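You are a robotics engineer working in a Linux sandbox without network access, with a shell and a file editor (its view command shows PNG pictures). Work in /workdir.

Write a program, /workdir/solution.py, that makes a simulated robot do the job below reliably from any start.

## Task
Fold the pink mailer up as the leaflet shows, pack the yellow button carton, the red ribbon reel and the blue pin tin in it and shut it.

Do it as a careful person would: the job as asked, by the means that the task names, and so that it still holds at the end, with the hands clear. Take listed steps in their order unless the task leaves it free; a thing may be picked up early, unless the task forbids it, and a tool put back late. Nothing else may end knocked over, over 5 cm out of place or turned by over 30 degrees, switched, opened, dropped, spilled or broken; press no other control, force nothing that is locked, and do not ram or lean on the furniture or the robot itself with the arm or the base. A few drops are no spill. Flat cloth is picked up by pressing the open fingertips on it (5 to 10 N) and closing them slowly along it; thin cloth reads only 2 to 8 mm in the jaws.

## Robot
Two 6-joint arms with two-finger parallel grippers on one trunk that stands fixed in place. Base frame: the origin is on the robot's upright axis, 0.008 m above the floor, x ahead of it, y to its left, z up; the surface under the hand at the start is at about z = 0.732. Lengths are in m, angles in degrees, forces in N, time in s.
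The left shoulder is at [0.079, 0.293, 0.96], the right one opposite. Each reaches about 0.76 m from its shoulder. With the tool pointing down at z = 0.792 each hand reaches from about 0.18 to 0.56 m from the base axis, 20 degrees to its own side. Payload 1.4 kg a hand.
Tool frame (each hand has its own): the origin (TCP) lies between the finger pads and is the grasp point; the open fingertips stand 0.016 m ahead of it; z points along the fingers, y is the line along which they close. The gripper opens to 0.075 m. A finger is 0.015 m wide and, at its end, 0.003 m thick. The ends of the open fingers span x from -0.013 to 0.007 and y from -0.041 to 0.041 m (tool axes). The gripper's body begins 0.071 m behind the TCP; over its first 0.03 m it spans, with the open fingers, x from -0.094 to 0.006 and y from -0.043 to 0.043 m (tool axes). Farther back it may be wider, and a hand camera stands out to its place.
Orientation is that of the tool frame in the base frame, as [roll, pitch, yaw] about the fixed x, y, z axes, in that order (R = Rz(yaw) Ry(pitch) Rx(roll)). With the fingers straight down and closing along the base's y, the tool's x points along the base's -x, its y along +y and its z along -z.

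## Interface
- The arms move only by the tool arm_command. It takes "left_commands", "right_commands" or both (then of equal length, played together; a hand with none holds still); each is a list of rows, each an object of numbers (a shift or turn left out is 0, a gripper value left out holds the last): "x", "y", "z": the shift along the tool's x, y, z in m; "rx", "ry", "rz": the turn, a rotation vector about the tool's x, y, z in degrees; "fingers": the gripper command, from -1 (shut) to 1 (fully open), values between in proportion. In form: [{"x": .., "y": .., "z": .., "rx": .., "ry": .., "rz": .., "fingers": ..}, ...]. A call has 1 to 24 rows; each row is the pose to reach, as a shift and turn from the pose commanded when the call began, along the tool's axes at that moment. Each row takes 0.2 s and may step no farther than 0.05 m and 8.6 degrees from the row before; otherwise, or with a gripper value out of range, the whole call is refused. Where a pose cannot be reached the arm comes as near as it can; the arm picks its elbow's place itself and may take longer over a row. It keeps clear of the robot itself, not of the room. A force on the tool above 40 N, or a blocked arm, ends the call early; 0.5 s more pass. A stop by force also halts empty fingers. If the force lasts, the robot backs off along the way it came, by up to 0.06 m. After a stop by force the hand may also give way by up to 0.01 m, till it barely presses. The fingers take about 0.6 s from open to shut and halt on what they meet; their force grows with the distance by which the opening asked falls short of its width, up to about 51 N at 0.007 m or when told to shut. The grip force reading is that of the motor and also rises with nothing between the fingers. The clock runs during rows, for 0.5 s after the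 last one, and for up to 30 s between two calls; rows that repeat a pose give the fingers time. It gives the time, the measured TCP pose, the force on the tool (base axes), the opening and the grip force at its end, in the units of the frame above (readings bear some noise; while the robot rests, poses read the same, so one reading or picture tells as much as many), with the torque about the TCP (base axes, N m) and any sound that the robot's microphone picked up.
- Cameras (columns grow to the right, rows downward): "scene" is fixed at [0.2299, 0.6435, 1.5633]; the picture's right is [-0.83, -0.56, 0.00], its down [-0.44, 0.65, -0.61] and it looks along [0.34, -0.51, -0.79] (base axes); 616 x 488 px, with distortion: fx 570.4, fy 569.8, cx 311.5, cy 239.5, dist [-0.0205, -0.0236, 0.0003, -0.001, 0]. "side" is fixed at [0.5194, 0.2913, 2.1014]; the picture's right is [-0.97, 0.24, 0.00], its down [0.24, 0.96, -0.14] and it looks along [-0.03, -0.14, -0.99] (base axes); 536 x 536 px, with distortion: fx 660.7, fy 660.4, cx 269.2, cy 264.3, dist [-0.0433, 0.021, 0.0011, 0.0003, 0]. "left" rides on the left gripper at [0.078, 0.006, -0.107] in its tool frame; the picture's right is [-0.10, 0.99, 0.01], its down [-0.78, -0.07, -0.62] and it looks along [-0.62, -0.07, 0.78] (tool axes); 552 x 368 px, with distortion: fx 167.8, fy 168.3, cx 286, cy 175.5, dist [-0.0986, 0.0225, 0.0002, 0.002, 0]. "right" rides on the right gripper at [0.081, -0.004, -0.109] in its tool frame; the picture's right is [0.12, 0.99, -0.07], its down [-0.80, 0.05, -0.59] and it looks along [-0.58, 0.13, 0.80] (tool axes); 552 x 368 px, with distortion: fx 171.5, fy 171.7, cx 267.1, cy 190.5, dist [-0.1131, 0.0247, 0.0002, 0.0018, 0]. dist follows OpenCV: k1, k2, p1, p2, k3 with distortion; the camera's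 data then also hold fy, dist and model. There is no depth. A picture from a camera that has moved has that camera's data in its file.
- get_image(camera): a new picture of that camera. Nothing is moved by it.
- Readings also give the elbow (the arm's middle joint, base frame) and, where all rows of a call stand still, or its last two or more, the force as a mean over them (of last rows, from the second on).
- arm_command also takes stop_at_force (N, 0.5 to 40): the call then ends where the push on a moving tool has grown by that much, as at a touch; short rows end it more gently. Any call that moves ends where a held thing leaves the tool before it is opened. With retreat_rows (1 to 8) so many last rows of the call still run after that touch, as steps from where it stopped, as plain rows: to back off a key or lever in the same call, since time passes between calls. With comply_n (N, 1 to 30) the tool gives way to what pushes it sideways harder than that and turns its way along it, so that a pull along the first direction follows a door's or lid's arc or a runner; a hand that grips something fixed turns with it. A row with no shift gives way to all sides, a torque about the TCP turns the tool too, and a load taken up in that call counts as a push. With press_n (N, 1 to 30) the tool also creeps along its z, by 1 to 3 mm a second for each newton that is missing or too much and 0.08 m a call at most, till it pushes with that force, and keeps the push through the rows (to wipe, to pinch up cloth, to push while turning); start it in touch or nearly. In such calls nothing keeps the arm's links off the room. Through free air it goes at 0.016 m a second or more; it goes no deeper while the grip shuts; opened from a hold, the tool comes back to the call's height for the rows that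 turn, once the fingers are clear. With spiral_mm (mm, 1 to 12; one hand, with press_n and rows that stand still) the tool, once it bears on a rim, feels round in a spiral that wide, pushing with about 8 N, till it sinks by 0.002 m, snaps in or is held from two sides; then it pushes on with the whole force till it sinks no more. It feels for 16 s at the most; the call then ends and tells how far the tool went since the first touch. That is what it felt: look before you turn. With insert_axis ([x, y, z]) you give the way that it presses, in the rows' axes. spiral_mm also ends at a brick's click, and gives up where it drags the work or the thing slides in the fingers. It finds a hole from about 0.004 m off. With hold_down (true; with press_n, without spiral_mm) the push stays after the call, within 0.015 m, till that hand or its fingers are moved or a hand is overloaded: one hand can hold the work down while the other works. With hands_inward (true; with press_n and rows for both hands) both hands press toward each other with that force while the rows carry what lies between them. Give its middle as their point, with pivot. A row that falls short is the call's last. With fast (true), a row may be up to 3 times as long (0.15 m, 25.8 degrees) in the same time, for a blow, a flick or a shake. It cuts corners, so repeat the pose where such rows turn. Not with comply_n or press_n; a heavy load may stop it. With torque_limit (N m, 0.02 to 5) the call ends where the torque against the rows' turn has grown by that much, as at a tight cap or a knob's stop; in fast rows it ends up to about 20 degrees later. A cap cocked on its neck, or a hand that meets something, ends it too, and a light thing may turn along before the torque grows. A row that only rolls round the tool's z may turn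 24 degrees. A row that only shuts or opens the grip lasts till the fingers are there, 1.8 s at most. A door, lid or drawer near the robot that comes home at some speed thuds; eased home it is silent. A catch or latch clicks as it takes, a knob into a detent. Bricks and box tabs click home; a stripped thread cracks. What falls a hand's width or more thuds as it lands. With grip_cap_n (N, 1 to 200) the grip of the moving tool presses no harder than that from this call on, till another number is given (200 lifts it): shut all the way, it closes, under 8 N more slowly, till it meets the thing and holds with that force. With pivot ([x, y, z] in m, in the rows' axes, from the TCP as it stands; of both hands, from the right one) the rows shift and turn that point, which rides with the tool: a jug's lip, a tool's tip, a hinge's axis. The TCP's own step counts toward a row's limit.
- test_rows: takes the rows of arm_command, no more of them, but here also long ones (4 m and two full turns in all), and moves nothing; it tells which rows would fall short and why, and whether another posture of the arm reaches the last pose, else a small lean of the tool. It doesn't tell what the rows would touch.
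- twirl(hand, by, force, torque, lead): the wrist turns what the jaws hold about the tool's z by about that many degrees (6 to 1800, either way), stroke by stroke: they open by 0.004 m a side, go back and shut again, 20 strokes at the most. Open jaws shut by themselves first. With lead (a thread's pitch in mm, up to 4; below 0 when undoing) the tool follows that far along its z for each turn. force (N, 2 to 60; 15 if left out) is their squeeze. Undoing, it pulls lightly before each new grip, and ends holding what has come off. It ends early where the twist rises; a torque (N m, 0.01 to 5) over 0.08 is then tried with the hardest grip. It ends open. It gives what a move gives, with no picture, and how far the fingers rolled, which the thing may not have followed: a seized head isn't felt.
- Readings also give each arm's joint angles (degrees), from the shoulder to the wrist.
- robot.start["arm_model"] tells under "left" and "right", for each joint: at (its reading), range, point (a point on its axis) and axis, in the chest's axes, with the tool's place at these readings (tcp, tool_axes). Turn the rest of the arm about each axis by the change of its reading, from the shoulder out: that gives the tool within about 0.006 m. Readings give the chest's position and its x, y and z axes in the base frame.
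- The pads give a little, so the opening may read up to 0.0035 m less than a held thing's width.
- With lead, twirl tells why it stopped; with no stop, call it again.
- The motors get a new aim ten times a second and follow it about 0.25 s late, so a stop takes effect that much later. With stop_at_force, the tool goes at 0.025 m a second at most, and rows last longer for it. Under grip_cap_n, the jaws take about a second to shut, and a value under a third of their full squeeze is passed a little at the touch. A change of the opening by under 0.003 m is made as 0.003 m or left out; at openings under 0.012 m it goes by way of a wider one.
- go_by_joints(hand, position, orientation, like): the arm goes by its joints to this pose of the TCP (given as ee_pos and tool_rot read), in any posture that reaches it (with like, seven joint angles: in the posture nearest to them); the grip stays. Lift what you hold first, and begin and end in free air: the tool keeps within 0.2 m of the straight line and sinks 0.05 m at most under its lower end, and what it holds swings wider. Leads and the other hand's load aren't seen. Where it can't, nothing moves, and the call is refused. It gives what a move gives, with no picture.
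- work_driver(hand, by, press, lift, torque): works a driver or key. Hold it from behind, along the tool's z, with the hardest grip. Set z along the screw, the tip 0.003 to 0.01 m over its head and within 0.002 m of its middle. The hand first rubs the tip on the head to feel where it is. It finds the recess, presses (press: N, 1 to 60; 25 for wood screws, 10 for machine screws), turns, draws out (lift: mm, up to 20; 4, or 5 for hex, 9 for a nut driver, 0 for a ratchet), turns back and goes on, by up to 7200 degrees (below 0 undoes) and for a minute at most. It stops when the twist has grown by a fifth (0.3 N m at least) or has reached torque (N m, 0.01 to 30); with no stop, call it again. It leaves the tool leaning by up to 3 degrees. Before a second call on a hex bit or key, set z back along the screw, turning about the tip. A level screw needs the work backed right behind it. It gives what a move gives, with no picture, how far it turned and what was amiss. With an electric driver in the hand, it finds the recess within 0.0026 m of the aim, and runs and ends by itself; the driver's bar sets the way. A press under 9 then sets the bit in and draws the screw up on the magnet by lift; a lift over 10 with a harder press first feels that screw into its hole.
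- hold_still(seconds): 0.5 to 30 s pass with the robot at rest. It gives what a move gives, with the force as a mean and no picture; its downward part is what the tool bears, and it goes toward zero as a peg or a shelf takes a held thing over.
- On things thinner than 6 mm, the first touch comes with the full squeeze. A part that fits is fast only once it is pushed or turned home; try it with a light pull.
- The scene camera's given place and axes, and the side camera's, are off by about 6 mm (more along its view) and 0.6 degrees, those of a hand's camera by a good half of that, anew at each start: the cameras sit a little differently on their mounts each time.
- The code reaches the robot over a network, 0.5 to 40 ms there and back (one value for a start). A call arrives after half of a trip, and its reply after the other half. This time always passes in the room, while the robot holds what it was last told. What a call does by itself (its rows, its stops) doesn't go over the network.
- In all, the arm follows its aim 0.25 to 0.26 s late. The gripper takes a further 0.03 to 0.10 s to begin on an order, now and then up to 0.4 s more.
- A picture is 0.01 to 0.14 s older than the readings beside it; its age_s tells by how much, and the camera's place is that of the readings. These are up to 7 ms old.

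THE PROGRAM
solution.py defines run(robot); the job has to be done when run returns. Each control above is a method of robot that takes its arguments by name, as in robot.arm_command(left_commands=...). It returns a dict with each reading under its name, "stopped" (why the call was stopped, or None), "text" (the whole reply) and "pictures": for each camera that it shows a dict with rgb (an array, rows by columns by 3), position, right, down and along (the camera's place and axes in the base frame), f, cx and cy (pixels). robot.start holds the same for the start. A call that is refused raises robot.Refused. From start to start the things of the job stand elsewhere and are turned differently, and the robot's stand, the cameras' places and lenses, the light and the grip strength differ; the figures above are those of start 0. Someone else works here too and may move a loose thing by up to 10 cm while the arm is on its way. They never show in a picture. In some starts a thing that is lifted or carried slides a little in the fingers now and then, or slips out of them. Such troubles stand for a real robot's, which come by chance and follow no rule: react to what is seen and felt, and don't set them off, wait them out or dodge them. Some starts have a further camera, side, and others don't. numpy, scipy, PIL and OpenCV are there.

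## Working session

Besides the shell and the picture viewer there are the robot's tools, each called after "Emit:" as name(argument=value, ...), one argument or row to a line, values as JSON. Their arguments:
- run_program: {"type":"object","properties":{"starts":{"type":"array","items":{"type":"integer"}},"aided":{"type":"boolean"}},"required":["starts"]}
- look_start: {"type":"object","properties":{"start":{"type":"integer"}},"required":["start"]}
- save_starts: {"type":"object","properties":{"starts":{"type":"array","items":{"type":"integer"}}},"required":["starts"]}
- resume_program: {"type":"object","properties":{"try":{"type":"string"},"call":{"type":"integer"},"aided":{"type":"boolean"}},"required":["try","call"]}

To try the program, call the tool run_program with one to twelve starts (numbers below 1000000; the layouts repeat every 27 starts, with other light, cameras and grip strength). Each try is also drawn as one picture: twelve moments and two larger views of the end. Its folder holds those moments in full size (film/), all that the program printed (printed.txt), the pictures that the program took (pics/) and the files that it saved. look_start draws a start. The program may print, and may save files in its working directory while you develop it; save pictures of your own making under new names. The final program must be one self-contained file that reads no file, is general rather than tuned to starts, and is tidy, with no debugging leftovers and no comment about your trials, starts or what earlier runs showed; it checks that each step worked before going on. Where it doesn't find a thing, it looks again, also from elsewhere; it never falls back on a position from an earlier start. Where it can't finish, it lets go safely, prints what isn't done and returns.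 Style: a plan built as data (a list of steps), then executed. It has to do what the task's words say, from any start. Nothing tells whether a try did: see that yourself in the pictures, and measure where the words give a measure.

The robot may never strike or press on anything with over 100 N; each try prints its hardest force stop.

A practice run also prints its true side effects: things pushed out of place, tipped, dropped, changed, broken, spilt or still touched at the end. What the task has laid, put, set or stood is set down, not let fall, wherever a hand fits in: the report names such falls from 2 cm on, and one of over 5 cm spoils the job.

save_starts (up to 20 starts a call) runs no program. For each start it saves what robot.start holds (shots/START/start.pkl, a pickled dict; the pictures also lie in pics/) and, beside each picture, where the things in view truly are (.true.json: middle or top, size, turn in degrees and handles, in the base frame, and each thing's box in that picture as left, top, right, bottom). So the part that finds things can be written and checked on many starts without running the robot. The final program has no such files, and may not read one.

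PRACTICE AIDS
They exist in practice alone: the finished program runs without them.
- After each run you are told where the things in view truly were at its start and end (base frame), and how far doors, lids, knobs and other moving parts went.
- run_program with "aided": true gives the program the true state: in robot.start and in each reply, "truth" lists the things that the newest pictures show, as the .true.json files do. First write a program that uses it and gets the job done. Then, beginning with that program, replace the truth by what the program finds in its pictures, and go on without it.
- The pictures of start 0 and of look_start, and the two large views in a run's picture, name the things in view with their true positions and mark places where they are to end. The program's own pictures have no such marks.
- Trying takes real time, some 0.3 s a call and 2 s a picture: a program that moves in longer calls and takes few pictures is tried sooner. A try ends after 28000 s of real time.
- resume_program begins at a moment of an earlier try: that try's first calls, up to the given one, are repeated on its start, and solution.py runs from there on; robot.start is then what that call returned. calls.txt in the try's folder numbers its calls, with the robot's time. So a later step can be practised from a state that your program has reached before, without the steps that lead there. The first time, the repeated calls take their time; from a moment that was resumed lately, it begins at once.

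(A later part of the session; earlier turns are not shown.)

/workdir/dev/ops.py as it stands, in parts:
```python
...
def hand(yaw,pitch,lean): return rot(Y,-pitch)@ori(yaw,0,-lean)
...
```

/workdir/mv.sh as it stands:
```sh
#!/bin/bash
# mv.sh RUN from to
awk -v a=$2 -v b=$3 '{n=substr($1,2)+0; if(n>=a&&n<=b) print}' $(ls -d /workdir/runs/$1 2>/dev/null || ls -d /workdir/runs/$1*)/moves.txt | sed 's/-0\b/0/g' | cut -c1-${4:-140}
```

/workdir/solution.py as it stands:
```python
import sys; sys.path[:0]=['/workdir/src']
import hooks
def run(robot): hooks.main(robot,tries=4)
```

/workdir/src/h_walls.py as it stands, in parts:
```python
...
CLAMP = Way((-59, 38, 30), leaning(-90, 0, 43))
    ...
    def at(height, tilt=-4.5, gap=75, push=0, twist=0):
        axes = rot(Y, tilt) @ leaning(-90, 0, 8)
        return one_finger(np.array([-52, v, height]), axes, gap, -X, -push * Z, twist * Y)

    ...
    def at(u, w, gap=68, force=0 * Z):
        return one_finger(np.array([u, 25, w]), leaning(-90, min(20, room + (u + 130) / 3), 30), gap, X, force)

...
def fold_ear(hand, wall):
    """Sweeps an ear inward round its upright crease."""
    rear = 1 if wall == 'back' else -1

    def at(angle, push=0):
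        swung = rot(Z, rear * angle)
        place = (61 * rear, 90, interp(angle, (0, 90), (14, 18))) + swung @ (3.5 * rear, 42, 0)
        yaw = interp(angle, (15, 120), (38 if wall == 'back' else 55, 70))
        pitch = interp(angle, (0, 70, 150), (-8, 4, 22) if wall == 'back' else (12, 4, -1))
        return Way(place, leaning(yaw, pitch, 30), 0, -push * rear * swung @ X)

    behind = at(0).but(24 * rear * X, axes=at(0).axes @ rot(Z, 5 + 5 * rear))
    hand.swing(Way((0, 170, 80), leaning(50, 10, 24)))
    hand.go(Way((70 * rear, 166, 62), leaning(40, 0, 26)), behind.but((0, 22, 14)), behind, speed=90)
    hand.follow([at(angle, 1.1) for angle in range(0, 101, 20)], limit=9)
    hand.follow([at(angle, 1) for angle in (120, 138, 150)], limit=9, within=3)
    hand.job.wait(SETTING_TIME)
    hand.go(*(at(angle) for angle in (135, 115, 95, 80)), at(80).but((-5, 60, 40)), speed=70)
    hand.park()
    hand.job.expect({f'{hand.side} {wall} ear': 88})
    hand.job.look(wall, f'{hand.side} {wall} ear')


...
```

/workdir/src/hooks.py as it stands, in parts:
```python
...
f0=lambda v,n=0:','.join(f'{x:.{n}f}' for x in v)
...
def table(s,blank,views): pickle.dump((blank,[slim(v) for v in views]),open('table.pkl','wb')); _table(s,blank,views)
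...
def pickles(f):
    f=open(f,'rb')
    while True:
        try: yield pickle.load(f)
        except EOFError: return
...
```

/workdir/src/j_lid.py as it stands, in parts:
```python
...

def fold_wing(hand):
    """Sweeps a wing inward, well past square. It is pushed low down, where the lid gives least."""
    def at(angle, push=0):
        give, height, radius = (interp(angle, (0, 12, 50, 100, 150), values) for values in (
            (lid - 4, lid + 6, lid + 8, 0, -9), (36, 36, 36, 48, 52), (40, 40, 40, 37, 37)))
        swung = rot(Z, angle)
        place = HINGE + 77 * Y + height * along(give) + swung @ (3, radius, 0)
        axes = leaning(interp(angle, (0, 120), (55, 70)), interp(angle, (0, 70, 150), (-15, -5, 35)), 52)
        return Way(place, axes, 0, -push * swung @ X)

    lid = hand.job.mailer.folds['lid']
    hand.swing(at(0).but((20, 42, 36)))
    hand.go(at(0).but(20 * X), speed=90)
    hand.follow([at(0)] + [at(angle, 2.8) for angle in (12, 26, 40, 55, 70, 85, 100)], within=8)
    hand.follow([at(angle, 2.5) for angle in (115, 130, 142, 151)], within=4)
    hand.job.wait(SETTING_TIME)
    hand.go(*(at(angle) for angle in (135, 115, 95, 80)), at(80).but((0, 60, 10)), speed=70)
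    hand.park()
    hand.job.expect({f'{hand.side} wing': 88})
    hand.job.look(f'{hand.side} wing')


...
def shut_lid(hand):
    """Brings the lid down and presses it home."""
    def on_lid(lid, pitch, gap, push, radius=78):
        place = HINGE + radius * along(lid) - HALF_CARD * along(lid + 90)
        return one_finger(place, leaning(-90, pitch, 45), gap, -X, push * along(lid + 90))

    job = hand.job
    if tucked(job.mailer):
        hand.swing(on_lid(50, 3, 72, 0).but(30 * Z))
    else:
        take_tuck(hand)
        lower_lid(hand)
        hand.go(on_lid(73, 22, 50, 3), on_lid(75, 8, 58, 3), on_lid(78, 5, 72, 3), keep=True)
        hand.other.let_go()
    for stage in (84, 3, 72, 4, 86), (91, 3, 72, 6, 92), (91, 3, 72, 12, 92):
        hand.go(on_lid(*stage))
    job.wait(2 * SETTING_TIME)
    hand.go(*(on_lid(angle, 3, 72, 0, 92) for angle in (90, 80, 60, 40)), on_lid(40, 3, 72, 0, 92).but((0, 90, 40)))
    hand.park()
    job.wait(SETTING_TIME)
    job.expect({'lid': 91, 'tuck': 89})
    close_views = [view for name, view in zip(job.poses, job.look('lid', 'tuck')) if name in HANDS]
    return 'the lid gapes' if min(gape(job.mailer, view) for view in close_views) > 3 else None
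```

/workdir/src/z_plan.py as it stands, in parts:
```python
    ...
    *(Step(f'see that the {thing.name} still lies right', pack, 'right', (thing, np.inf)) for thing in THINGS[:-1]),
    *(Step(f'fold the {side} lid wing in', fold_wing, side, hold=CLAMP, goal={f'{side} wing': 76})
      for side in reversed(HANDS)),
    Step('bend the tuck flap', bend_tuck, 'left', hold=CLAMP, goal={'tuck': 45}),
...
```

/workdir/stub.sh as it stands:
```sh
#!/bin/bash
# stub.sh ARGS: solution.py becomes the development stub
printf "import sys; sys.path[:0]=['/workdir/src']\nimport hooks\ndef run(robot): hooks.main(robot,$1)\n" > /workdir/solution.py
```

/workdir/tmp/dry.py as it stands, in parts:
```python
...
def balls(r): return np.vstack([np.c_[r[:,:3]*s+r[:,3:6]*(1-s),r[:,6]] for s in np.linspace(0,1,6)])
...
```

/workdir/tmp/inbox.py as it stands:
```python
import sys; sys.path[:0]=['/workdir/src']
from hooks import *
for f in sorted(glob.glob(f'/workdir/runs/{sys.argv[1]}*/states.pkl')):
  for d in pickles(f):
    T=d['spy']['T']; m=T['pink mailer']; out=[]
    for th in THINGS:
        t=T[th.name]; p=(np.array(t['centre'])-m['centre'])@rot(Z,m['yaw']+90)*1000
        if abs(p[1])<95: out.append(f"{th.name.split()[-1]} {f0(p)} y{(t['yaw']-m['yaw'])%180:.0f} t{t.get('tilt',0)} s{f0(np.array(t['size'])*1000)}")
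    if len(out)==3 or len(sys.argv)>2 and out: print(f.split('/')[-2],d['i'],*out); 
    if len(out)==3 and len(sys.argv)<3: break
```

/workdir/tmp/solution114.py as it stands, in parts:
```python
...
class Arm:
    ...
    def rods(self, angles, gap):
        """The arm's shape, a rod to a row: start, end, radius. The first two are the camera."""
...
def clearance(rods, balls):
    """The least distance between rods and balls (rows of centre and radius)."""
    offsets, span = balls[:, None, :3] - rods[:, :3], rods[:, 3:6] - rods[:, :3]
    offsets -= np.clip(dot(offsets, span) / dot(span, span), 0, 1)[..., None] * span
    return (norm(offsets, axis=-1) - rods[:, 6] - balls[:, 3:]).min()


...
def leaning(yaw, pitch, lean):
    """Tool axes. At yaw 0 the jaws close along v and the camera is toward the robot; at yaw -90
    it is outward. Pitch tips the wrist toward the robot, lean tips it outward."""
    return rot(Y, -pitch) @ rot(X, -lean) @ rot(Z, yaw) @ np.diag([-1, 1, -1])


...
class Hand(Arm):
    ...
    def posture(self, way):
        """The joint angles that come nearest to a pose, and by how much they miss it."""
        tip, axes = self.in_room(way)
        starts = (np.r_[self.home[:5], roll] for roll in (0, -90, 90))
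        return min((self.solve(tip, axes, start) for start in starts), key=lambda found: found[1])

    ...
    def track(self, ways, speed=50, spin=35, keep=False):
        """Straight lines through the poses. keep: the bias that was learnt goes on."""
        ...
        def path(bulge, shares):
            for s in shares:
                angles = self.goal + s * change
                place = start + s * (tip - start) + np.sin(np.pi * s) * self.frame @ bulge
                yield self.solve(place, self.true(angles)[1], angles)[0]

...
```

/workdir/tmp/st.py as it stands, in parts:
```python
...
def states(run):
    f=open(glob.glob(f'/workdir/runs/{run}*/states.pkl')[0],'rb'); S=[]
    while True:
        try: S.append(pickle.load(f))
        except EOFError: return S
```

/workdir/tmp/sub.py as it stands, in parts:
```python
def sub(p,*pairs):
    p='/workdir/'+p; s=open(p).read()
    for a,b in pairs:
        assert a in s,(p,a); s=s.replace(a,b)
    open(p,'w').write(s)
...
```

View /workdir/tmp/a.png

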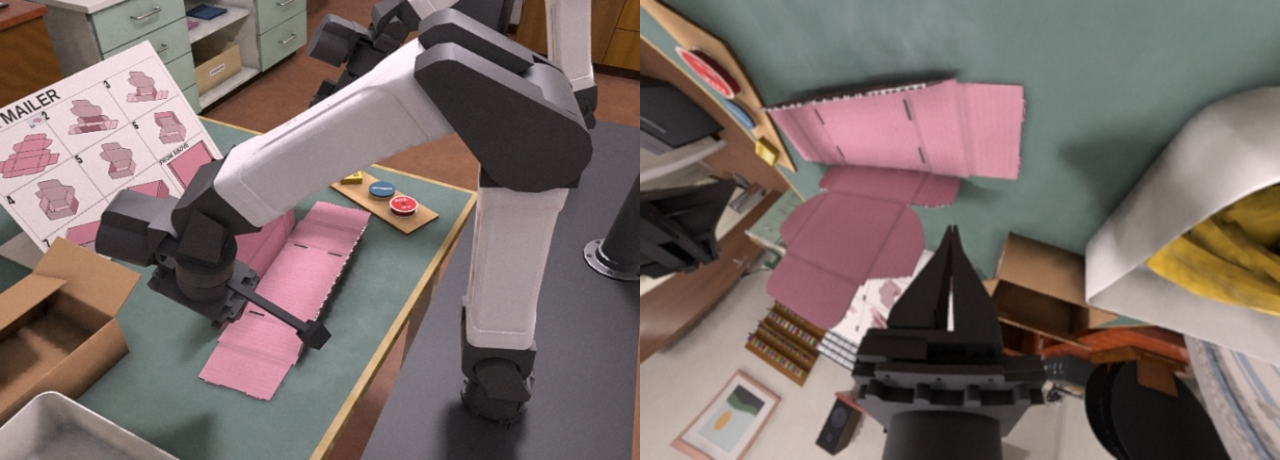

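```bash
cd /workdir && python3 - <<'E'
import sys; sys.path[:0]=['/workdir/tmp']
from lk import *
run='132_start57'
job=[d for d in pickles(f'runs/{run}/states.pkl') if d['i']==8][0]['job']; h=job.hands['left']
def ear(angle,rear=1):
    swung = rot(Z, rear * angle)
    place = (61 * rear, 90, interp(angle, (0, 90), (14, 18))) + swung @ (3.5 * rear, 42, 0)
    return Way(place,leaning(interp(angle, (15, 120), (38, 70)),interp(angle, (0, 70, 150), (-8, 4, 22)),30))
behind = ear(0).but(24  * X, axes=ear(0).axes @ rot(Z, 10))
B=job.mailer.balls(); B=B[B[:,2]>760]
for ways in ([Way((70, 166, 62), leaning(40, 0, 26)), behind.but((0, 26, 20))],[Way((70, 162, 55), leaning(25, 0, 22)), behind.but((0, 20, 14))],[Way((70, 162, 50), leaning(20, 0, 24)), behind.but((0, 20, 14),axes=leaning(22,-4,26))]):
  h.goal=h.posture(Way((0, 170, 80), leaning(50, 10, 24)))[0]; h.gap=0; o=[]
  for q,g,l in h.track(ways+[behind,ear(0),ear(30)], speed=90):
    r=h.rods(q,0); P=np.vstack([r[:7,[0,1,2,6]],r[:7,[3,4,5,6]]]); o.append('%.0f/%.0f'%((job.table.at(job.table.to_things,P[:,:3])-P[:,3]).min(),clearance(r,B)))
  print(*o)
E
cut -c1-170 runs/132_start66/log.txt | grep -v "'heard'" | tail -n +22 | grep -v 'look q' ; python3 tmp/inbox.py 132_start66;  python3 tmp/inbox.py 131_start60; ./mv.sh 132_start66 1244 1300 150
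```

```text
56/64 52/53 43/42 26/33 12/29 7/23 8/21 -10/24 -10/18 -9/16 8/4 20/-4 37/0 44/8
56/62 56/50 43/38 32/27 25/21 19/16 2/17 -10/20 -10/17 -9/16 8/4 20/-4 37/0 44/8
56/62 57/50 43/36 32/25 19/19 8/16 2/20 -4/17 -9/16 8/4 20/-4 37/0 44/8
#925 662s [19] pack right ok 386,13,0
#977 714s [20] pack right ok 394,16,-1
#1029 768s [21] pack right ok 394,16,-1
#1033 768s [22] pack right ok 394,16,-1
#1037 768s [23] pack right ok 394,16,-1
#1096 814s [24] fold_wing right ok 392,18,-1 Rwing=92
#1165 858s [25] fold_wing left ok 396,16,-1 Lwing=88
#1182 884s [26] bend_tuck left ok 399,13,-2 tuck=58
#1290 968s [27] shut_lid right FAIL the lid gapes 389,11,-3 lid=79 tuck=98
#1312 1002s [27] shut_lid right FAIL the lid gapes 391,13,-3
#1334 1035s [27] shut_lid right FAIL the lid gapes 392,16,-3
#1356 1068s [27] shut_lid right FAIL the lid gapes 395,19,-4
#1378 1101s [27] shut_lid right FAIL the lid gapes 398,23,-4
#1400 1134s [27] shut_lid right ok 398,25,-4 lid=92 tuck=88
#1400 1134s end real 2080 cpu 138
132_start66 22 carton 2,-55,10 y89 t0 s72,45,17 reel 14,44,10 y130 t0 s55,55,16 tin -14,-0,10 y179 t0 s45,45,17
131_start60 22 carton 5,-53,10 y86 t0 s74,46,17 reel 20,48,11 y87 t0 s50,50,18 tin -15,3,10 y118 t0 s47,47,16
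#1248 lower_lid:94 l 74,21,21 e8,1,-5 f-1,0,-9 g68 c3,0,0,1 
#1250 lower_lid:95 r -12,5,120 e2,0,-3 f-1,0,-2 g43 c0,-1,0,0 lid=36
#1252 lower_lid:95 r -22,6,108 e2,1,-2 f-2,-2,-2 g43 c-1,-1,0,0 lid=46 tuck=120
#1254 lower_lid:95 r -33,7,90 e-3,2,-4 f0,-2,-1 g43 c-1,-1,0,0 lid=60 tuck=117
#1256 lower_lid:95 r -33,8,91 e-2,3,-4 f0,-2,0 g43 c-1,-1,0,0 
#1258 lower_lid:95 r -33,7,91 e-2,2,-4 f1,-2,1 g43 c-1,-1,0,0 
#1260 lower_lid:95 r -30,5,96 e0,0,2 f1,-3,-2 g43 c1,1,0,0 lid=56
#1262 lower_lid:95 r -29,1,83 e1,-4,6 f2,-2,-4 g48 c4,2,0,0 lid=63 tuck=112
#1264 lower_lid:95 r -29,1,81 e2,-4,4 f2,-1,-1 g48 c4,2,0,0 
#1266 lower_lid:95 r -30,1,80 e1,-4,3 f2,0,0 g48 c4,2,0,0 
#1268 shut_lid:142 r -59,6,77 e-7,1,-1 f-2,-1,-4 g72 c-2,-3,0,0 lid=79 tuck=99
#1270 shut_lid:143 l 74,20,24 e0,-1,3 f0,0,-1 g68 c-2,-3,0,0 
#1272 shut_lid:143 l 82,58,108 e4,-1,3 f-1,0,-1 g69 c-2,-3,0,0 
#1274 shut_lid:143 l 1,188,130 e1,-2,0 f0,2,0 g0 c-2,-3,0,0 
#1276 shut_lid:145 r -59,1,75 e3,-4,3 f-1,0,-4 g72 c-2,-3,0,0 
#1278 shut_lid:145 r -57,-3,72 e12,-8,11 f-1,1,-7 g72 c-2,-3,0,0 
#1280 shut_lid:145 r -58,-1,69 e11,-6,8 f-2,1,-12 g72 c-2,-3,0,0 
#1283 shut_lid:147 r -35,97,170 e0,2,-2 f-1,-2,1 g72 c-2,-3,0,0 
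#1285 shut_lid:148 r 3,191,129 e3,1,-1 f-1,-1,1 g28 c-2,-3,0,0 
#1296 shut_lid:138 r -37,5,142 e-1,0,-1 f0,1,0 g72 c1,0,0,0 
#1298 shut_lid:145 r -57,3,75 e5,-2,3 f-1,0,-4 g72 c2,2,0,0 
#1300 shut_lid:145 r -53,-1,72 e16,-6,10 f-3,-1,-7 g72 c2,2,0,0 
```

```bash
cd /workdir && cat src/i_packing.py; cat tmp/inbox.py
```

```text
from h_walls import *


# ---------------------------------------------------------------- the things to pack

THICKNESS, BOARD = 16, 9
HOVER = 85      # the height at which a held thing clears the walls
ASIDE = 225     # the v at which the hand clears the lid
LOOK_IN = Way((-15, -45, 110), leaning(-90, 8, 10))


@dataclass(eq=False)
class Thing:
    """tint: how much a colour is its own. berth: u, v, and the hand's pitch and lean there."""
    name: str
    size: tuple
    tint: callable
    berth: tuple

    @property
    def round(self):
        return self.size[0] == self.size[1]


THINGS = [
    Thing('yellow button carton', (75, 49), lambda red, blue: ramp(-blue - 2 * abs(red - .03), .08, .35),
          (2, 48, 34, -10)),
    Thing('red ribbon reel', (46, 46), lambda red, blue: ramp(red + np.minimum(blue, 0), .35, .6),
          (24, -51, 39, 10)),
    Thing('blue pin tin', (46, 46), lambda red, blue: ramp(np.minimum(2.5 * blue, blue - red), .08, .35),
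          (-14, -10, 26, 0))]


@dataclass
class Sighting:
    """How well a thing's outline fits, and where in the room its top is."""
    thing: Thing
    score: float
    top: np.ndarray
    yaw: float

    def balls(self):
        ring = np.array([rot(Z, angle) @ X for angle in range(0, 360, 15)])
        if not self.thing.round:
            ring /= 1.2 * abs(ring).max(1)[:, None]
        ring = ring * (*np.divide(self.thing.size, 2) - 4, 0) @ rot(Z, self.yaw).T
        return np.c_[self.top - 7 * Z + np.r_[ring, ring[::3] / 2], np.full(32, 8)]


def match(mailer, thing, views, middle, cell, count, scales, yaws):
    """Where the thing's outline fits its colour best, on a grid round the middle."""
    def grid(count):
        return cell * np.moveaxis(np.mgrid[-count:count + 1, -count:count + 1, :1][..., 0], 0, -1)

    points, total, weight = (middle + grid(count)).reshape(-1, 3), 0, .03
    for view in views:
        colour, plain = view.colours(points)
        plain &= mailer.first_hit(view.eye, points, 1) < 0
        sharp = plain * (view.picture['f'] / norm(points - view.eye, axis=1)) ** 2
        total, weight = total + sharp * thing.tint(colour[:, 0], colour[:, 1]), weight + sharp
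    chart = cv2.morphologyEx((total / weight).reshape(2 * count + 1, -1), cv2.MORPH_CLOSE,
                             cv2.getStructuringElement(cv2.MORPH_ELLIPSE, (12 // cell | 1,) * 2))
    found = []
    for size, yaw in product(np.outer(scales, thing.size), [0] if thing.round else yaws):
        near = (grid(54 // cell) @ rot(Z, yaw))[..., :2]
        beyond = norm(near, axis=-1) - size[0] / 2 if thing.round else (abs(near) - size / 2).max(-1)
        inside = ramp(beyond, cell / 2, -cell / 2)
        rim, around = inside * (beyond > -10), (1 - inside) * (beyond < 7)
        scores = cv2.filter2D(chart, -1, rim / rim.sum() - around / around.sum(), borderType=cv2.BORDER_CONSTANT)
        found.append(Sighting(thing, scores.max(), points[scores.argmax()], yaw))
    return max(found, key=lambda sighting: sighting.score)


def spot(job, thing, views):
    """Finds a thing on the table, on the board or in the mailer; None if it is not to be seen."""
    found = []
    for height in job.mailer.origin[2] + THICKNESS + np.array([0, BOARD - HALF_CARD]):
        rough = match(job.mailer, thing, views, (470, -70, height), 4, 89, [1], range(0, 180, 15))
        found.append(match(job.mailer, thing, views, rough.top, 1, 60, (.9, .97, 1.04, 1.11),
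                           rough.yaw + np.arange(-12, 13, 3)))
    low, high = found
    on_board = job.table.at(job.table.to_things, high.top) < 0 or high.score > low.score + .03
    best = high if on_board and not job.mailer.holds(low.top) else low
    return best if best.score > .33 else None


def take_stock(job):
    views = job.look()
    return {thing: seen for thing in THINGS if (seen := spot(job, thing, views))}


def seek(hand, thing):
    """Looks for the things, from elsewhere too till this one is seen."""
    for lookout in None, PARK.but((60, 90, 0), gap=75), LOOK_IN, PARK.but((-20, 160, 20)):
        if lookout:
            hand.swing(lookout)
        if thing in (stock := take_stock(hand.job)):
            return stock
    raise Trouble(f'the {thing.name} is not in sight')


def gripping(bottom, heading, pitch, lean, gap):
    """Jaws on both sides of a thing, with the fingers' lowest corner just above what it lies on."""
    axes = rot(Z, heading) @ leaning(0, pitch, lean)
    corner = max(-7 * axes[2, 0], 13 * axes[2, 0]) + 15 * abs(axes[2, 1])
    return Way(bottom + 3 * axes[:, 2] * (1, 1, 0) + (2 + corner) * Z, axes, gap)


def plan_grasp(hand, stock, thing):
    """The best grip that the arm can come down to without touching anything else; None if there is none."""
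    job, seen = hand.job, stock[thing]
    bottom = (seen.top - THICKNESS * Z - job.frame.origin) @ hand.frame
    tall = np.vstack([TRUNK + (0, 0, 0, 18), job.mailer.balls() + (0, 0, 0, 3 if job.mailer.holds(seen.top) else 12)])
    balls = np.vstack([tall] + [other.balls() for other in stock.values() if other is not seen])
    along = (hand.sign * (seen.yaw - job.frame.yaw)) % 180
    headings, leans = (range(-120, 61, 15), [0]) if thing.round else ((along, along - 180), (0, -8, 8))
    options = []
    for heading, pitch, lean in product(headings, range(-10, 55, 8), leans):
        centred = gripping(bottom, heading, pitch, lean, 72)
        angles, miss = hand.posture(centred)
        above = [hand.solve(*hand.in_room(centred.but(height * Z)), angles) for height in (30, 60, HOVER)]
        if max(miss, above[-1][1]) > 1 or min(clearance(hand.rods(q, 72), tall) for q, _ in above) < 0:
            continue
        for offset, gap in (0, 72), (-6, 72), (6, 72), (0, 60):
            grasp = centred.but(offset * centred.axes[:, 1] * (1, 1, 0), gap=gap)
            room = clearance(hand.rods(hand.solve(*hand.in_room(grasp), angles)[0], gap), balls)
            cost = (abs(pitch - thing.berth[2] + 2) + 2 * abs(lean) + 3 * abs(offset) + 4 * max(0, 8 - room)
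                    + abs(angles[5]) / 10 + 40 * miss - 3 * gap)
            if room > -3:
                options.append((cost, grasp))
    return min(options, key=lambda option: option[0], default=(0, None))[1]


def aside(way):
    """A pose behind the lid moved outward, the farther the more the hand is turned, till it can pass."""
    u, v, _ = way.place
    return way.but((u > 59) * max(0, ASIDE + 90 * abs(way.axes[0, 1]) - v) * Y)


def approach(hand, way):
    if norm(hand.here().place - way.place) > 60:
        hand.swing(aside(way))
    hand.swing(way)


def nudge(hand, stock, thing, berth):
    """Drags and turns a thing that cannot be gripped where it lies, with the fingertips on its top."""
    seen = stock[thing]
    top = (seen.top - hand.job.frame.origin) @ hand.frame

    def frees(by, shift):
        moved = replace(seen, top=seen.top + .7 * hand.frame @ shift, yaw=seen.yaw + .8 * hand.sign * by)
        return plan_grasp(hand, {**stock, thing: moved}, thing)

    if hand.job.mailer.holds(seen.top):
        start = Way(top + 3 * Z, leaning(0, 31 + top[0] / 3, -top[1] / 5), 16)
        by, shift, push = 0, (berth - top) * (1, 1, 0), 1.5
    else:
        moves = product([0] if thing.round else (0, 25, -25, 55, -55), 14 * np.array([0 * X, X, -X, Y, -Y]))
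        by, shift = next((move for move in moves if frees(*move)), (0, 25 * unit(((0, ASIDE, 0) - top) * (1, 1, 0))))
        start, push = reaching(hand, top).but(gap=30).turned(-by / 2 * Z, top), 6
    approach(hand, start.but(70 * Z))
    hand.go(start.but(15 * Z))
    hand.creep(start)
    hand.follow([start.turned(s * by * Z, top).but(s * shift - 2 * Z, force=push * (unit(s * shift) / 3 - Z))
                 for s in (0, .35, .7, 1)], limit=15, within=4)
    hand.go(hand.here().but(2 * Z), hand.here().but(70 * Z))


def pack(hand, thing, leeway):
    """Takes a thing from wherever it lies and sets it down in the mailer, so near to its berth."""
    job, (u, v, pitch, lean) = hand.job, thing.berth
    berth = np.array([u, v, 0])

    def settled():
        middle, rim = ((points - job.frame.origin) @ hand.frame
                       for points in (stock[thing].top, stock[thing].balls()[:, :3]))
        under_lid = (rim[:, 0] < -44) | (rim[:, 0] < 15) & (abs(rim[:, 1]) > 72)
        return norm((middle - berth)[:2]) < leeway and job.mailer.holds(stock[thing].top) and not under_lid.any()

    def carry(*ways):
        hand.go(*ways, speed=90, spin=45)
        if hand.width < width - 12:
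            job.fallen.add(thing)
            raise Trouble(f'the {thing.name} has slipped out of the fingers')

    stock, fallen = seek(hand, thing), thing in job.fallen
    job.fallen.discard(thing)
    for _ in range(4):
        grasp = plan_grasp(hand, stock, thing) if fallen or not settled() else None
        if settled() and not grasp:
            hand.park()
            return None
        if not grasp:
            nudge(hand, stock, thing, berth)
            return f'the {thing.name} had to be moved first'
        if norm(hand.here().place - grasp.place - HOVER * Z) < 20:
            break
        approach(hand, grasp.but(HOVER * Z))
        stock = seek(hand, thing)
    hand.go(grasp.but(HOVER * Z), grasp.but(24 * Z), speed=90, spin=50)
    hand.creep(grasp)
    if hand.lag > 9:
        raise Trouble(f'the fingers do not get down beside the {thing.name}')
    held = grasp.but(gap=0)
    hand.go(held, held, keep=True, grip=9)
    width = hand.width
    if not 33 < width < 62:
        raise Trouble(f'the {thing.name} is not between the fingers')
    down = gripping(np.clip(berth, width / 2 - 75, 75 - width / 2), 0, pitch, lean, 0)
    lifted = held.but(HOVER * Z)
    route = [lifted, aside(lifted), Way((-20, aside(lifted).place[1], 100), down.axes),
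             down.but((-10, -v / 3, HOVER))]
    behind = [hand.in_room(held)]
    try:
        for way in route:
            carry(way)
            behind.insert(0, hand.in_room(way))
        job.look()
        carry(route[-1], down.but((0, -v / 3, 42)), down.but(38 * Z))
        hand.creep(down.but(19 * Z))
        hand.go(down, keep=True, speed=30)
    except Trouble:
        if thing not in job.fallen:
            carry(*(hand.from_room(*pose) for pose in behind))
        raise
    free = down.but(gap=width + 9)
    hand.go(free, free, keep=True)
    hand.go(free.but(30 * Z), free.but((-10, 0, 95), gap=20), speed=80, grip=45)
    hand.swing(LOOK_IN)
    stock = seek(hand, thing)
    hand.park()
    return None if settled() else f'the {thing.name} is not where it belongs'
import sys; sys.path[:0]=['/workdir/src']
from hooks import *
for f in sorted(glob.glob(f'/workdir/runs/{sys.argv[1]}*/states.pkl')):
  for d in pickles(f):
    T=d['spy']['T']; m=T['pink mailer']; out=[]
    for th in THINGS:
        t=T[th.name]; p=(np.array(t['centre'])-m['centre'])@rot(Z,m['yaw']+90)*1000
        if abs(p[1])<95: out.append(f"{th.name.split()[-1]} {f0(p)} y{(t['yaw']-m['yaw'])%180:.0f} t{t.get('tilt',0)} s{f0(np.array(t['size'])*1000)}")
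    if len(out)==3 or len(sys.argv)>2 and out: print(f.split('/')[-2],d['i'],*out); 
    if len(out)==3 and len(sys.argv)<3: break
```

```bash
cd /workdir && cat > tmp/cart.py <<'E'
import sys; sys.path[:0]=['/workdir/src']
from hooks import *
for f in sorted(sum((glob.glob(f'/workdir/runs/{r}*/states.pkl') for r in sys.argv[1:]),[])):
  o=[]
  for d in pickles(f):
    if d['i'] not in (20,21,22,27): continue
    T=d['spy']['T']; m=T['pink mailer']; P=[]
    for th in THINGS:
        t=T[th.name]; P.append((np.array(t['centre'])-m['centre'])@rot(Z,m['yaw']+90)*1000)
    t=T[THINGS[0].name]; y=np.radians((t['yaw']-m['yaw'])%180-90); e=-P[0][1]+500*(t['size'][1]*np.cos(y)+t['size'][0]*abs(np.sin(y)))
    o.append(f"{f0(P[0][:2])}/{e:.0f}")
    if d['i']==27: o.append(f"y{np.degrees(y):.0f} w{t['size'][1]*1000:.0f} Rw{d['spy']['ang']['right wing']:.0f} Lw{d['spy']['ang']['left wing']:.0f} reel {f0(P[1])}/{P[1][1]+500*T[THINGS[1].name]['size'][0]:.0f} d{1000*T[THINGS[1].name]['size'][0]:.0f} tin {f0(P[2])} d{1000*T[THINGS[2].name]['size'][0]:.0f}")
  print(f.split('/')[-2],*o)
E
python3 tmp/cart.py 131 132; cat src/c_mailer.py | sed -n 1,75p
```

```text
131_start54 9,-53/80 8,-53/80 8,-54/80 9,-54/80 y-3 w48 Rw90 Lw89 reel 27,43,9/70 d54 tin -8,3,9 d47
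131_start55 6,-53/76 7,-53/76 7,-53/76 6,-52/75 y-3 w42 Rw90 Lw90 reel 20,42,10/66 d48 tin -8,0,9 d51
131_start56 17,-51/79 18,-52/80 19,-57/83 12,-56/81 y-5 w45 Rw87 Lw87 reel 22,44,10/70 d52 tin -16,4,10 d45
131_start59 6,-54/78 6,-54/78 6,-54/78 6,-53/77 y-3 w45 Rw87 Lw85 reel 15,44,10/71 d55 tin -10,-4,9 d48
131_start60 6,-52/77 5,-53/78 5,-53/79 6,-52/77 y-3 w46 Rw93 Lw88 reel 21,48,11/73 d50 tin -15,4,10 d47
131_start63 5,-53/79 6,-53/79 6,-53/79 5,-53/78 y-3 w47 Rw86 Lw90 reel 20,47,10/73 d52 tin -13,9,10 d47
131_start64 7,-50/74 8,-51/75 8,-52/75 8,-52/75 y-3 w43 Rw88 Lw89 reel 28,46,9/74 d56 tin -12,4,9 d51
131_start66 3,-52/77 3,-53/77 3,-53/77 3,-53/78 y-4 w45 Rw90 Lw90 reel 19,43,10/70 d55 tin -11,4,10 d45
132_start57 13,-53/74 13,-53/75 13,-52/74 14,-53/75 y-1 w42 Rw91 Lw88 reel 25,46,10/71 d51 tin -7,6,9 d50
132_start58 7,-53/74 7,-54/76 6,-54/76 6,-55/76 y-2 w41 Rw87 Lw88 reel 14,41,11/66 d49 tin -13,-3,10 d50
132_start60 -4,-54/81 -6,-53/81 -7,-54/81 -7,-53/81 y-8 w46 Rw92 Lw88 reel 27,53,11/78 d50 tin -13,4,10 d47
132_start61 3,-49/75 3,-49/74 2,-49/74 4,-49/74 y-2 w47 Rw87 Lw89 reel 12,49,10/74 d50 tin -8,6,9 d46
132_start62
132_start65 7,-53/76 6,-54/78 7,-54/78 6,-53/76 y-2 w43 Rw87 Lw88 reel 21,43,11/70 d54 tin -12,2,10 d50
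132_start66 2,-55/78 2,-55/78 2,-55/78 2,-55/78 y-1 w45 Rw92 Lw88 reel 14,44,10/71 d55 tin -15,-1,10 d45
132_start67 1,-48/74 2,-48/74 2,-48/74 1,-48/74 y-6 w45 Rw90 Lw90 reel 19,40,10/67 d54 tin -15,3,18 d50
from b_arm import *


# ---------------------------------------------------------------- the mailer

HALF_CARD = 1.5
ROLLED = 90, 93, 87     # the three creases of a finished side wall


def side_folds(side):
    return [f'{side} {part}' for part in ('outer', 'top', 'inner')]


def die_cut():
    """name -> (parent, point on the crease, crease axis, outline), all on the flat blank."""
    def both(half):
        return half + [(u, -v) for u, v in reversed(half)]

    panels = {
        'base': (None, 0 * X, Z, both([(-59, 93.3), (59, 93.3)])),
        'front': ('base', -59 * X, Y,
                  both([(-59, 90), (-121.3, 90), (-121.3, 10.5), (-113.8, 7.5), (-110.6, 1)])),
        'back': ('base', 59 * X, -Y, both([(59, 90), (122.2, 90)])),
        'lid': ('back', 122.2 * X, -Y, both([(122.2, 82), (236.8, 82)])),
        'tuck': ('lid', 236.8 * X, -Y,
                 both([(236.8, 77), (273, 76.6), (282.5, 73.3), (289.8, 66.5), (293.2, 57)]))}
    for side, sign in zip(HANDS, (1, -1)):
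        for name, parent, outline in (
                ('front ear', 'front', [(-62.5, 90), (-62.5, 139.5), (-66, 143), (-103.6, 143),
                                        (-117.7, 118), (-119.3, 90)]),
                ('back ear', 'back', [(62.5, 90), (62.5, 139.5), (66, 143), (104.5, 143),
                                      (118.5, 118), (120.3, 90)]),
                ('outer', 'base', [(-60.5, 93.3), (-60.5, 156.4), (60.5, 156.4), (60.5, 93.3)]),
                ('top', f'{side} outer', [(-56, 156.4), (-56, 163), (56, 163), (56, 156.4)]),
                ('inner', f'{side} top', [(-56, 163), (-53.4, 222.7), (53.4, 222.7), (56, 163)]),
                ('wing', 'lid', [(125, 82), (127, 92), (133.5, 103.3), (147, 118), (172.6, 134.6),
                                 (211.6, 134.6), (229.8, 82)])):
            panels[f'{side} {name}'] = (parent, sign * outline[0][1] * Y, sign * X,
                                        [(u, sign * v) for u, v in outline])
    return panels


class Blank:
    """The panels' shapes: which panel lies where, points along their edges and inside them."""

    def __init__(self):
        panels = die_cut()
        self.names = list(panels)
        self.creases = [(self.names.index(parent), point, axis)
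                        for parent, point, axis, _ in panels.values() if parent]
        self.carries = np.eye(len(panels), dtype=bool)
        for i, (parent, _, _) in enumerate(self.creases, 1):
            self.carries[:, i] |= self.carries[:, parent]
        self.chart = np.full((1280, 1280), 255, np.uint8)
        edges = []
        for i, (_, _, _, outline) in enumerate(panels.values()):
            cv2.fillPoly(self.chart, [np.int32(np.round(2 * np.array(outline))) + 640], i)
            corners = np.c_[outline, np.zeros(len(outline))]
            sides = np.roll(corners, -1, 0) - corners
            up = unit(cross(corners, sides).sum(0))
            for corner, side in zip(corners, sides):
                count = int(norm(side) / 4)
                edges += [(i, corner + (k + .5) / count * side, cross(unit(side), up))
                          for k in range(count)]
        panel, point, normal = map(np.array, zip(*edges))
        plain = (abs(point[:, 1]) < 222) | (abs(abs(point[:, 0]) - 31) > 15)
        self.panel, self.point, self.normal = panel[plain], point[plain], normal[plain]
        self.cut = self.panel_at(self.point + 1.5 * self.normal) == 255
        grid = np.array(list(product(range(-110, 290, 20), range(-210, 220, 20), [0.])))
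        self.inside = grid[self.panel_at(grid) < 255]

    def panel_at(self, points):
        cells = np.clip(2 * points[..., :2] + 640.5, 0, 1279).astype(int)
        return self.chart[cells[..., 1], cells[..., 0]]
```

```bash
cd /workdir && for r in 131_start54 132_start66 132_start58; do echo $r; grep -E 'pack:(22[0-9])' runs/$r/moves.txt | sed 's/-0\b/0/g' | cut -c1-100 | grep -v ':230' | head -15; done; grep -n "hand.creep(down\|hand.go(down\|hand.go(free" src/i_packing.py
```

```text
131_start54
#887 pack:221 r 1,50,31 e-4,1,-2 f0,0,0 g47 c-1,-1,0,0 
#889 pack:221 r 2,51,24 e-1,3,-3 f0,0,1 g47 c-1,-1,0,0 
#891 pack:222 r 5,48,10 e2,0,2 f0,0,0 g47 c-1,-1,0,0 
#893 pack:228 r 5,48,9 e1,-1,1 f0,0,0 g56 c-2,-2,0,1 
#895 pack:229 r -5,46,106 e2,-3,3 f0,0,-1 g20 c-3,-4,0,1 
#939 pack:221 r 26,-47,33 e-2,1,-2 f0,0,0 g53 c5,1,0,0 
#941 pack:221 r 26,-50,28 e0,0,1 f0,0,0 g53 c5,1,0,0 
#943 pack:222 r 25,-49,9 e0,0,1 f0,0,0 g53 c5,1,0,0 
#945 pack:228 r 26,-50,9 e0,0,1 f0,0,0 g62 c4,3,0,-1 
#947 pack:229 r 16,-52,107 e0,-3,4 f0,0,-1 g20 c4,3,0,-1 
#991 pack:221 r -15,-7,27 e-3,2,-3 f0,0,1 g45 c0,0,0,0 
#993 pack:221 r -16,-7,21 e-3,3,-3 f0,0,1 g45 c0,0,0,0 
#995 pack:222 r -13,-10,13 e-1,0,8 f1,0,-2 g45 c0,0,0,0 
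#997 pack:228 r -13,-11,5 e0,-1,0 f0,1,1 g54 c0,0,0,0 
#999 pack:229 r -20,-12,104 e2,-2,4 f0,0,-1 g20 c0,0,0,0 
132_start66
#909 pack:221 r 4,50,32 e0,0,-1 f-1,0,1 g44 c-2,0,0,0 
#911 pack:221 r 4,47,27 e0,-1,0 f-1,0,1 g44 c-2,0,0,0 
#913 pack:222 r 5,47,11 e1,-2,3 f0,0,-1 g44 c-2,0,0,0 
#915 pack:228 r 5,47,11 e1,-1,3 f0,0,-1 g53 c-2,0,0,0 
#917 pack:229 r -6,47,105 e1,-1,2 f0,1,0 g20 c-3,-2,0,0 
#961 pack:221 r 26,-48,33 e-1,0,-1 f0,1,1 g54 c7,2,0,-1 
#963 pack:221 r 24,-47,24 e-2,2,-3 f0,1,1 g54 c7,2,0,-1 
#965 pack:222 r 27,-49,11 e1,0,2 f1,0,-1 g54 c7,2,0,-1 
#967 pack:228 r 27,-48,10 e1,1,2 f0,0,0 g63 c7,3,0,-1 
#969 pack:229 r 17,-50,105 e1,-1,1 f0,0,0 g22 c7,3,0,-1 
#1013 pack:221 r -12,-8,28 e0,1,-3 f-1,0,1 g44 c-2,1,0,0 
#1015 pack:221 r -13,-10,25 e-1,0,1 f-1,0,1 g44 c-2,1,0,0 
#1017 pack:222 r -12,-12,16 e1,-2,11 f1,-1,-4 g44 c-2,1,0,0 
#1019 pack:228 r -10,-12,18 e2,-2,13 f1,-1,-4 g53 c-2,1,0,0 
#1021 pack:229 r -20,-11,101 e3,-1,1 f-1,0,0 g20 c-2,1,0,0 
132_start58
#883 pack:221 r 3,49,34 e-1,0,0 f0,0,-1 g40 c-2,0,0,0 
#885 pack:221 r 3,48,27 e-1,0,0 f1,0,-1 g40 c-2,0,0,0 
#887 pack:222 r 1,49,7 e-2,0,-1 f1,0,-1 g40 c-2,0,0,0 
#889 pack:228 r 2,48,8 e-2,-1,0 f1,1,0 g49 c-2,0,0,0 
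#891 pack:229 r -5,46,104 e2,-2,1 f0,0,0 g20 c-3,-3,0,0 
#935 pack:221 r 26,-52,34 e-1,-1,0 f1,0,0 g48 c2,1,1,-1 lid=0
#937 pack:221 r 25,-51,28 e0,0,0 f1,0,-1 g48 c2,1,0,-1 
#939 pack:222 r 25,-50,8 e-1,2,0 f1,0,-1 g48 c2,1,0,-1 
#941 pack:228 r 26,-51,9 e0,1,1 f1,0,-1 g57 c2,1,0,-1 
#943 pack:229 r 18,-57,108 e2,-5,4 f1,0,-1 g20 c2,1,0,-1 
#987 pack:221 r -14,-8,29 e-2,1,-1 f1,0,0 g49 c-2,0,0,0 
#989 pack:221 r -12,-10,25 e0,0,1 f0,-1,-1 g49 c-2,0,0,0 
#991 pack:222 r -10,-12,16 e3,-2,11 f2,-1,-5 g49 c-2,0,0,0 
#993 pack:228 r -8,-12,18 e5,-2,13 f1,-2,-6 g58 c-1,2,0,0 
#995 pack:229 r -21,-13,102 e1,-3,2 f0,1,0 g20 c-1,2,0,0 
221:        hand.creep(down.but(19 * Z))
222:        hand.go(down, keep=True, speed=30)
228:    hand.go(free, free, keep=True)
229:    hand.go(free.but(30 * Z), free.but((-10, 0, 95), gap=20), speed=80, grip=45)
```

```bash
cd /workdir && for f in runs/1[0-3][0-9]_*/log.txt; do w=$(grep -E 'fold_wing.* ok' $f | grep -oE '[RL]wing=[0-9]+' | tr '\n' ' '); [ -n "$w" ] && echo "$(echo $f | cut -d/ -f2) $w $(grep -E 'shut_lid' $f | grep -oE ' (ok|FAIL)' | tr -d '\n')"; done | column -c 200; for r in 131_start60 131_start63 132_start66 132_start58; do grep -E 'fold_wing:2[89]|fold_wing:3[01]' runs/$r/moves.txt | grep ' r ' | tail -5 | cut -c1-100; echo; done
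```

```text
#1165 fold_wing:30 r 30,68,113 e3,-1,1 f2,-3,1 g0 c-2,-2,0,-1 Rwing=124
#1167 fold_wing:30 r 38,62,117 e5,2,3 f-5,-2,0 g0 c-2,-2,0,-1 lid=-5 Rwing=133
#1169 fold_wing:30 r 35,62,114 e2,1,1 f1,-2,0 g0 c-2,-2,0,-1 
#1171 fold_wing:30 r 42,55,116 e1,0,2 f1,-2,-0 g0 c-2,-2,0,-0 Rwing=148
#1173 fold_wing:30 r 47,52,115 e1,1,1 f-2,-2,-0 g0 c-2,-2,0,-0 Rwing=158

#1053 fold_wing:30 r 39,62,119 e6,2,6 f1,-2,-2 g0 c-1,-0,0,1 lid=-4 Rwing=128
#1055 fold_wing:30 r 33,59,116 e-0,-2,2 f9,-2,-2 g0 c-1,-0,0,1 
#1057 fold_wing:30 r 39,58,109 e-1,3,-5 f7,-2,-2 g0 c-1,-0,0,1 back=89 Rwing=132
#1059 fold_wing:30 r 41,56,111 e1,2,-3 f8,-2,-1 g0 c-0,-0,0,1 
#1061 fold_wing:30 r 47,53,115 e1,2,0 f7,-3,-2 g0 c-0,-0,0,1 Rwing=144

#1079 fold_wing:30 r 38,62,118 e4,1,4 f1,-2,-0 g0 c-1,-1,0,-0 back=89 lid=-4 Rwing=130
#1081 fold_wing:30 r 37,60,118 e4,-0,4 f3,-1,-1 g0 c-1,-1,0,-0 
#1083 fold_wing:30 r 35,61,112 e1,0,-2 f3,-1,1 g0 c-1,-1,0,-0 
#1085 fold_wing:30 r 42,54,113 e1,-0,-1 f-4,0,2 g0 c-1,-1,0,-0 Rwing=144
#1087 fold_wing:30 r 48,51,116 e1,-0,1 f-5,0,-0 g0 c0,-1,0,-0 Rwing=154

#1091 fold_wing:30 r 39,61,118 e6,-0,4 f-3,-1,-0 g0 c0,-1,0,0 lid=-4 Rwing=130
#1093 fold_wing:30 r 38,60,116 e5,-0,3 f-0,-1,1 g0 c0,-1,0,0 
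#1095 fold_wing:30 r 36,61,114 e2,0,0 f0,-1,0 g0 c0,-1,0,0 Rwing=126
#1097 fold_wing:30 r 38,56,114 e-3,1,-0 f0,-2,-3 g0 c0,-1,0,0 Rwing=134
#1099 fold_wing:30 r 45,52,113 e-2,1,-2 f1,-1,-2 g0 c0,-0,0,0 Rwing=146
bash: column: command not found
```

```bash
cd /workdir && for f in runs/1[0-3][0-9]_*/log.txt; do w=$(grep -E 'fold_wing.* ok' $f | grep -oE '[RL]wing=[0-9]+' | sed 's/wing=//' | tr '\n' ' '); [ -n "$w" ] && echo -n "$(echo $f | cut -d/ -f2 | sed s/start//) $w$(grep -E 'shut_lid' $f | grep -oE ' (ok|FAIL)' | tr -d '\n ' | sed 's/FAIL/F/g'); "; done
```

```text
100_12 R89 L88 FF; 102_20 R90 L93 FFF; 102_24 R92 L90 FFF; 105_6 R92 L90 ok; 109_13 R92 L92 ok; 109_23 R90 L92 ok; 109_26 R91 L90 ok; 109_9 R90 L90 ok; 111_18 R91 L89 ok; 111_19 R89 L90 ok; 111_28 R90 L92 ok; 111_33 R91 L89 ok; 111_38 R91 L89 Fok; 111_41 R93 L90 ok; 111_42 R94 L92 ok; 111_5 R88 L93 ok; 112_2 R91 L93 ok; 114_27 R92 L88 FFok; 114_30 R93 L88 ok; 114_31 R92 L91 ok; 114_34 R93 L89 ok; 114_37 R92 L93 FFFF; 114_39 R93 L88 FFok; 114_43 R90 L91 ok; 114_44 R88 L92 ok; 114_47 R90 L94 ok; 114_49 R89 L93 ok; 114_50 R89 L90 ok; 114_51 R90 L86 ok; 115_37 R88 L91 F; 116_37 R90 L90 F; 117_37 R90 L91 F; 118_37 R90 L91 F; 119_37 R91 L91 F; 120_37 R89 L90 FFFFFF; 121_37 R90 L91 FF; 122_37 R90 L90 FF; 123_37 R90 L90 FF; 124_37 R90 L91 FF; 125_37 R89 L91 FF; 126_37 R89 L91 FF; 127_37 R89 L90 FF; 128_37 R89 L91 FFFFF; 129_37 R90 L89 FF; 130_37 R90 L91 Fok; 131_54 R90 L89 ok; 131_55 R90 L90 ok; 131_56 R87 L87 ok; 131_59 R87 L85 ok; 131_60 R93 L88 Fok; 131_63 R86 L90 ok; 131_64 R88 L89 ok; 131_66 R90 L90 ok; 132_57 R91 L88 ok; 132_58 R87 L88 ok; 132_60 R92 L88 ok; 132_61 R87 L89 ok; 132_65 R87 L88 ok; 132_66 R92 L88 FFFFFok; 132_67 R90 L90 ok; 
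```

```bash
cd /workdir && python3 - <<'E'
import sys; sys.path[:0]=['tmp']
from sub import *
sub('src/h_walls.py',
("    behind = at(0).but(24 * rear * X, axes=at(0).axes @ rot(Z, 5 + 5 * rear))\n","    behind = at(0).but(24 * rear * X, axes=leaning(28, -5, 25) if wall == 'back' else at(0).axes)\n"),
("leaning(40, 0, 26)), behind.but((0, 22, 14)), behind","leaning(40, 0, 22)), behind.but((0, 24, 18)), behind"))
sub('src/i_packing.py',("(2, 48, 34, -10)","(2, 45, 34, -10)"),("(-14, -10, 26, 0)","(-14, -11, 26, 0)"))
sub('src/j_lid.py',
("def fold_wing(hand):","def fold_wing(hand, overfold):"),
("(115, 130, 142, 151)","(115, 130, 141, overfold)"),
("        hand.go(on_lid(73, 22, 50, 3), on_lid(75, 8, 58, 3), on_lid(78, 5, 72, 3), keep=True)\n",
 "        hand.go(on_lid(70, 6, 44, 2), keep=True)\n        hand.go(on_lid(77, -3, 62, 2.5))\n"))
sub('src/z_plan.py',
("fold_wing, side, hold=CLAMP, goal={f'{side} wing': 76})\n      for side in reversed(HANDS)),","fold_wing, side, (overfold,), CLAMP, {f'{side} wing': 76})\n      for side, overfold in (('right', 147), ('left', 151))),"))
E
python3 - <<'E'
import sys; sys.path[:0]=['/workdir/tmp']
from lk import *
run='132_start57'
job=[d for d in pickles(f'runs/{run}/states.pkl') if d['i']==8][0]['job']; h=job.hands['left']
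def ear(angle,rear=1):
    swung = rot(Z, rear * angle)
    place = (61 * rear, 90, interp(angle, (0, 90), (14, 18))) + swung @ (3.5 * rear, 42, 0)
    return Way(place,leaning(interp(angle, (15, 120), (38, 70)),interp(angle, (0, 70, 150), (-8, 4, 22)),30))
behind = ear(0).but(24  * X, axes=leaning(28,-5,25))
B=job.mailer.balls(); B=B[B[:,2]>760]
for ways in ([Way((70, 166, 62), leaning(40, 0, 22)), behind.but((0, 24, 18))],):
  h.goal=h.posture(Way((0, 170, 80), leaning(50, 10, 24)))[0]; h.gap=0; o=[]
  for q,g,l in h.track(ways+[behind,ear(0),ear(30)], speed=90):
    r=h.rods(q,0); P=np.vstack([r[:7,[0,1,2,6]],r[:7,[3,4,5,6]]]); o.append('%.0f/%.0f'%((job.table.at(job.table.to_things,P[:,:3])-P[:,3]).min(),clearance(r,B)))
  print(*o)
E
OMP_NUM_THREADS=1 python3 tmp/dry.py 8 12 "[(380,220,3),(420,220,3),(385,100,3),(370,60,0)]"; OMP_NUM_THREADS=1 python3 tmp/dry.py 26 28 "[(385,100,3),(380,10,-3),(440,70,2),(385,170,8)]"; ./callno.sh 26 132_start57 131_start56 131_start66 131_start59
```

```text
56/63 52/53 43/42 29/33 15/29 12/22 14/20 -4/22 -3/17 1/16 10/4 20/-4 37/0 44/8
{8: 'fold_ear', 9: 'fold_ear', 10: 'fold_ear', 11: 'fold_ear'}
(380, 220, 3) 
(420, 220, 3) 8:lJ4@160-12 10:rJ@160-12
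(385, 100, 3) 
(370, 60, 0) 
{26: 'bend_tuck', 27: 'shut_lid'}
(385, 100, 3) 27:rLidBody@142+1,rLidBody@143-7,rLidBody@146+5,rLidBody@148+7
(380, 10, -3) 27:rLidArm@20+9,rLidBody@142+1,rLidBody@143-7,rLidBody@146+5,rLidBody@148+7
(440, 70, 2) 27:rLidArm@20+7,rJ@80-11,rLidBody@142+1,rLidBody@143-7,rLidBody@146+5,rLidBody@148+7
(385, 170, 8) 27:rJ@77-9,rJ@80-15,rJ@82-11,rLidBody@142+1,rLidBody@143-7,rLidBody@146+5,rLidBody@148+7
132_start57 n 1220 clock 935.0 ['1219 935.1 get_image', '1220 935.2 get_image', '1221 936.6 test_rows'] of 1336
131_start56 n 1377 clock 1020.3 ['1376 1020.4 get_image', '1377 1020.5 get_image', '1378 1021.8 test_rows'] of 1479
131_start66 n 1188 clock 882.3 ['1187 882.4 get_image', '1188 882.4 get_image', '1189 883.8 test_rows'] of 1300
131_start59 n 1152 clock 851.6 ['1151 851.7 get_image', '1152 851.7 get_image', '1153 853.0 test_rows'] of 1274
```

```bash
cd /workdir && ./stub.sh "tries=4"
```

```text
(no output)
```

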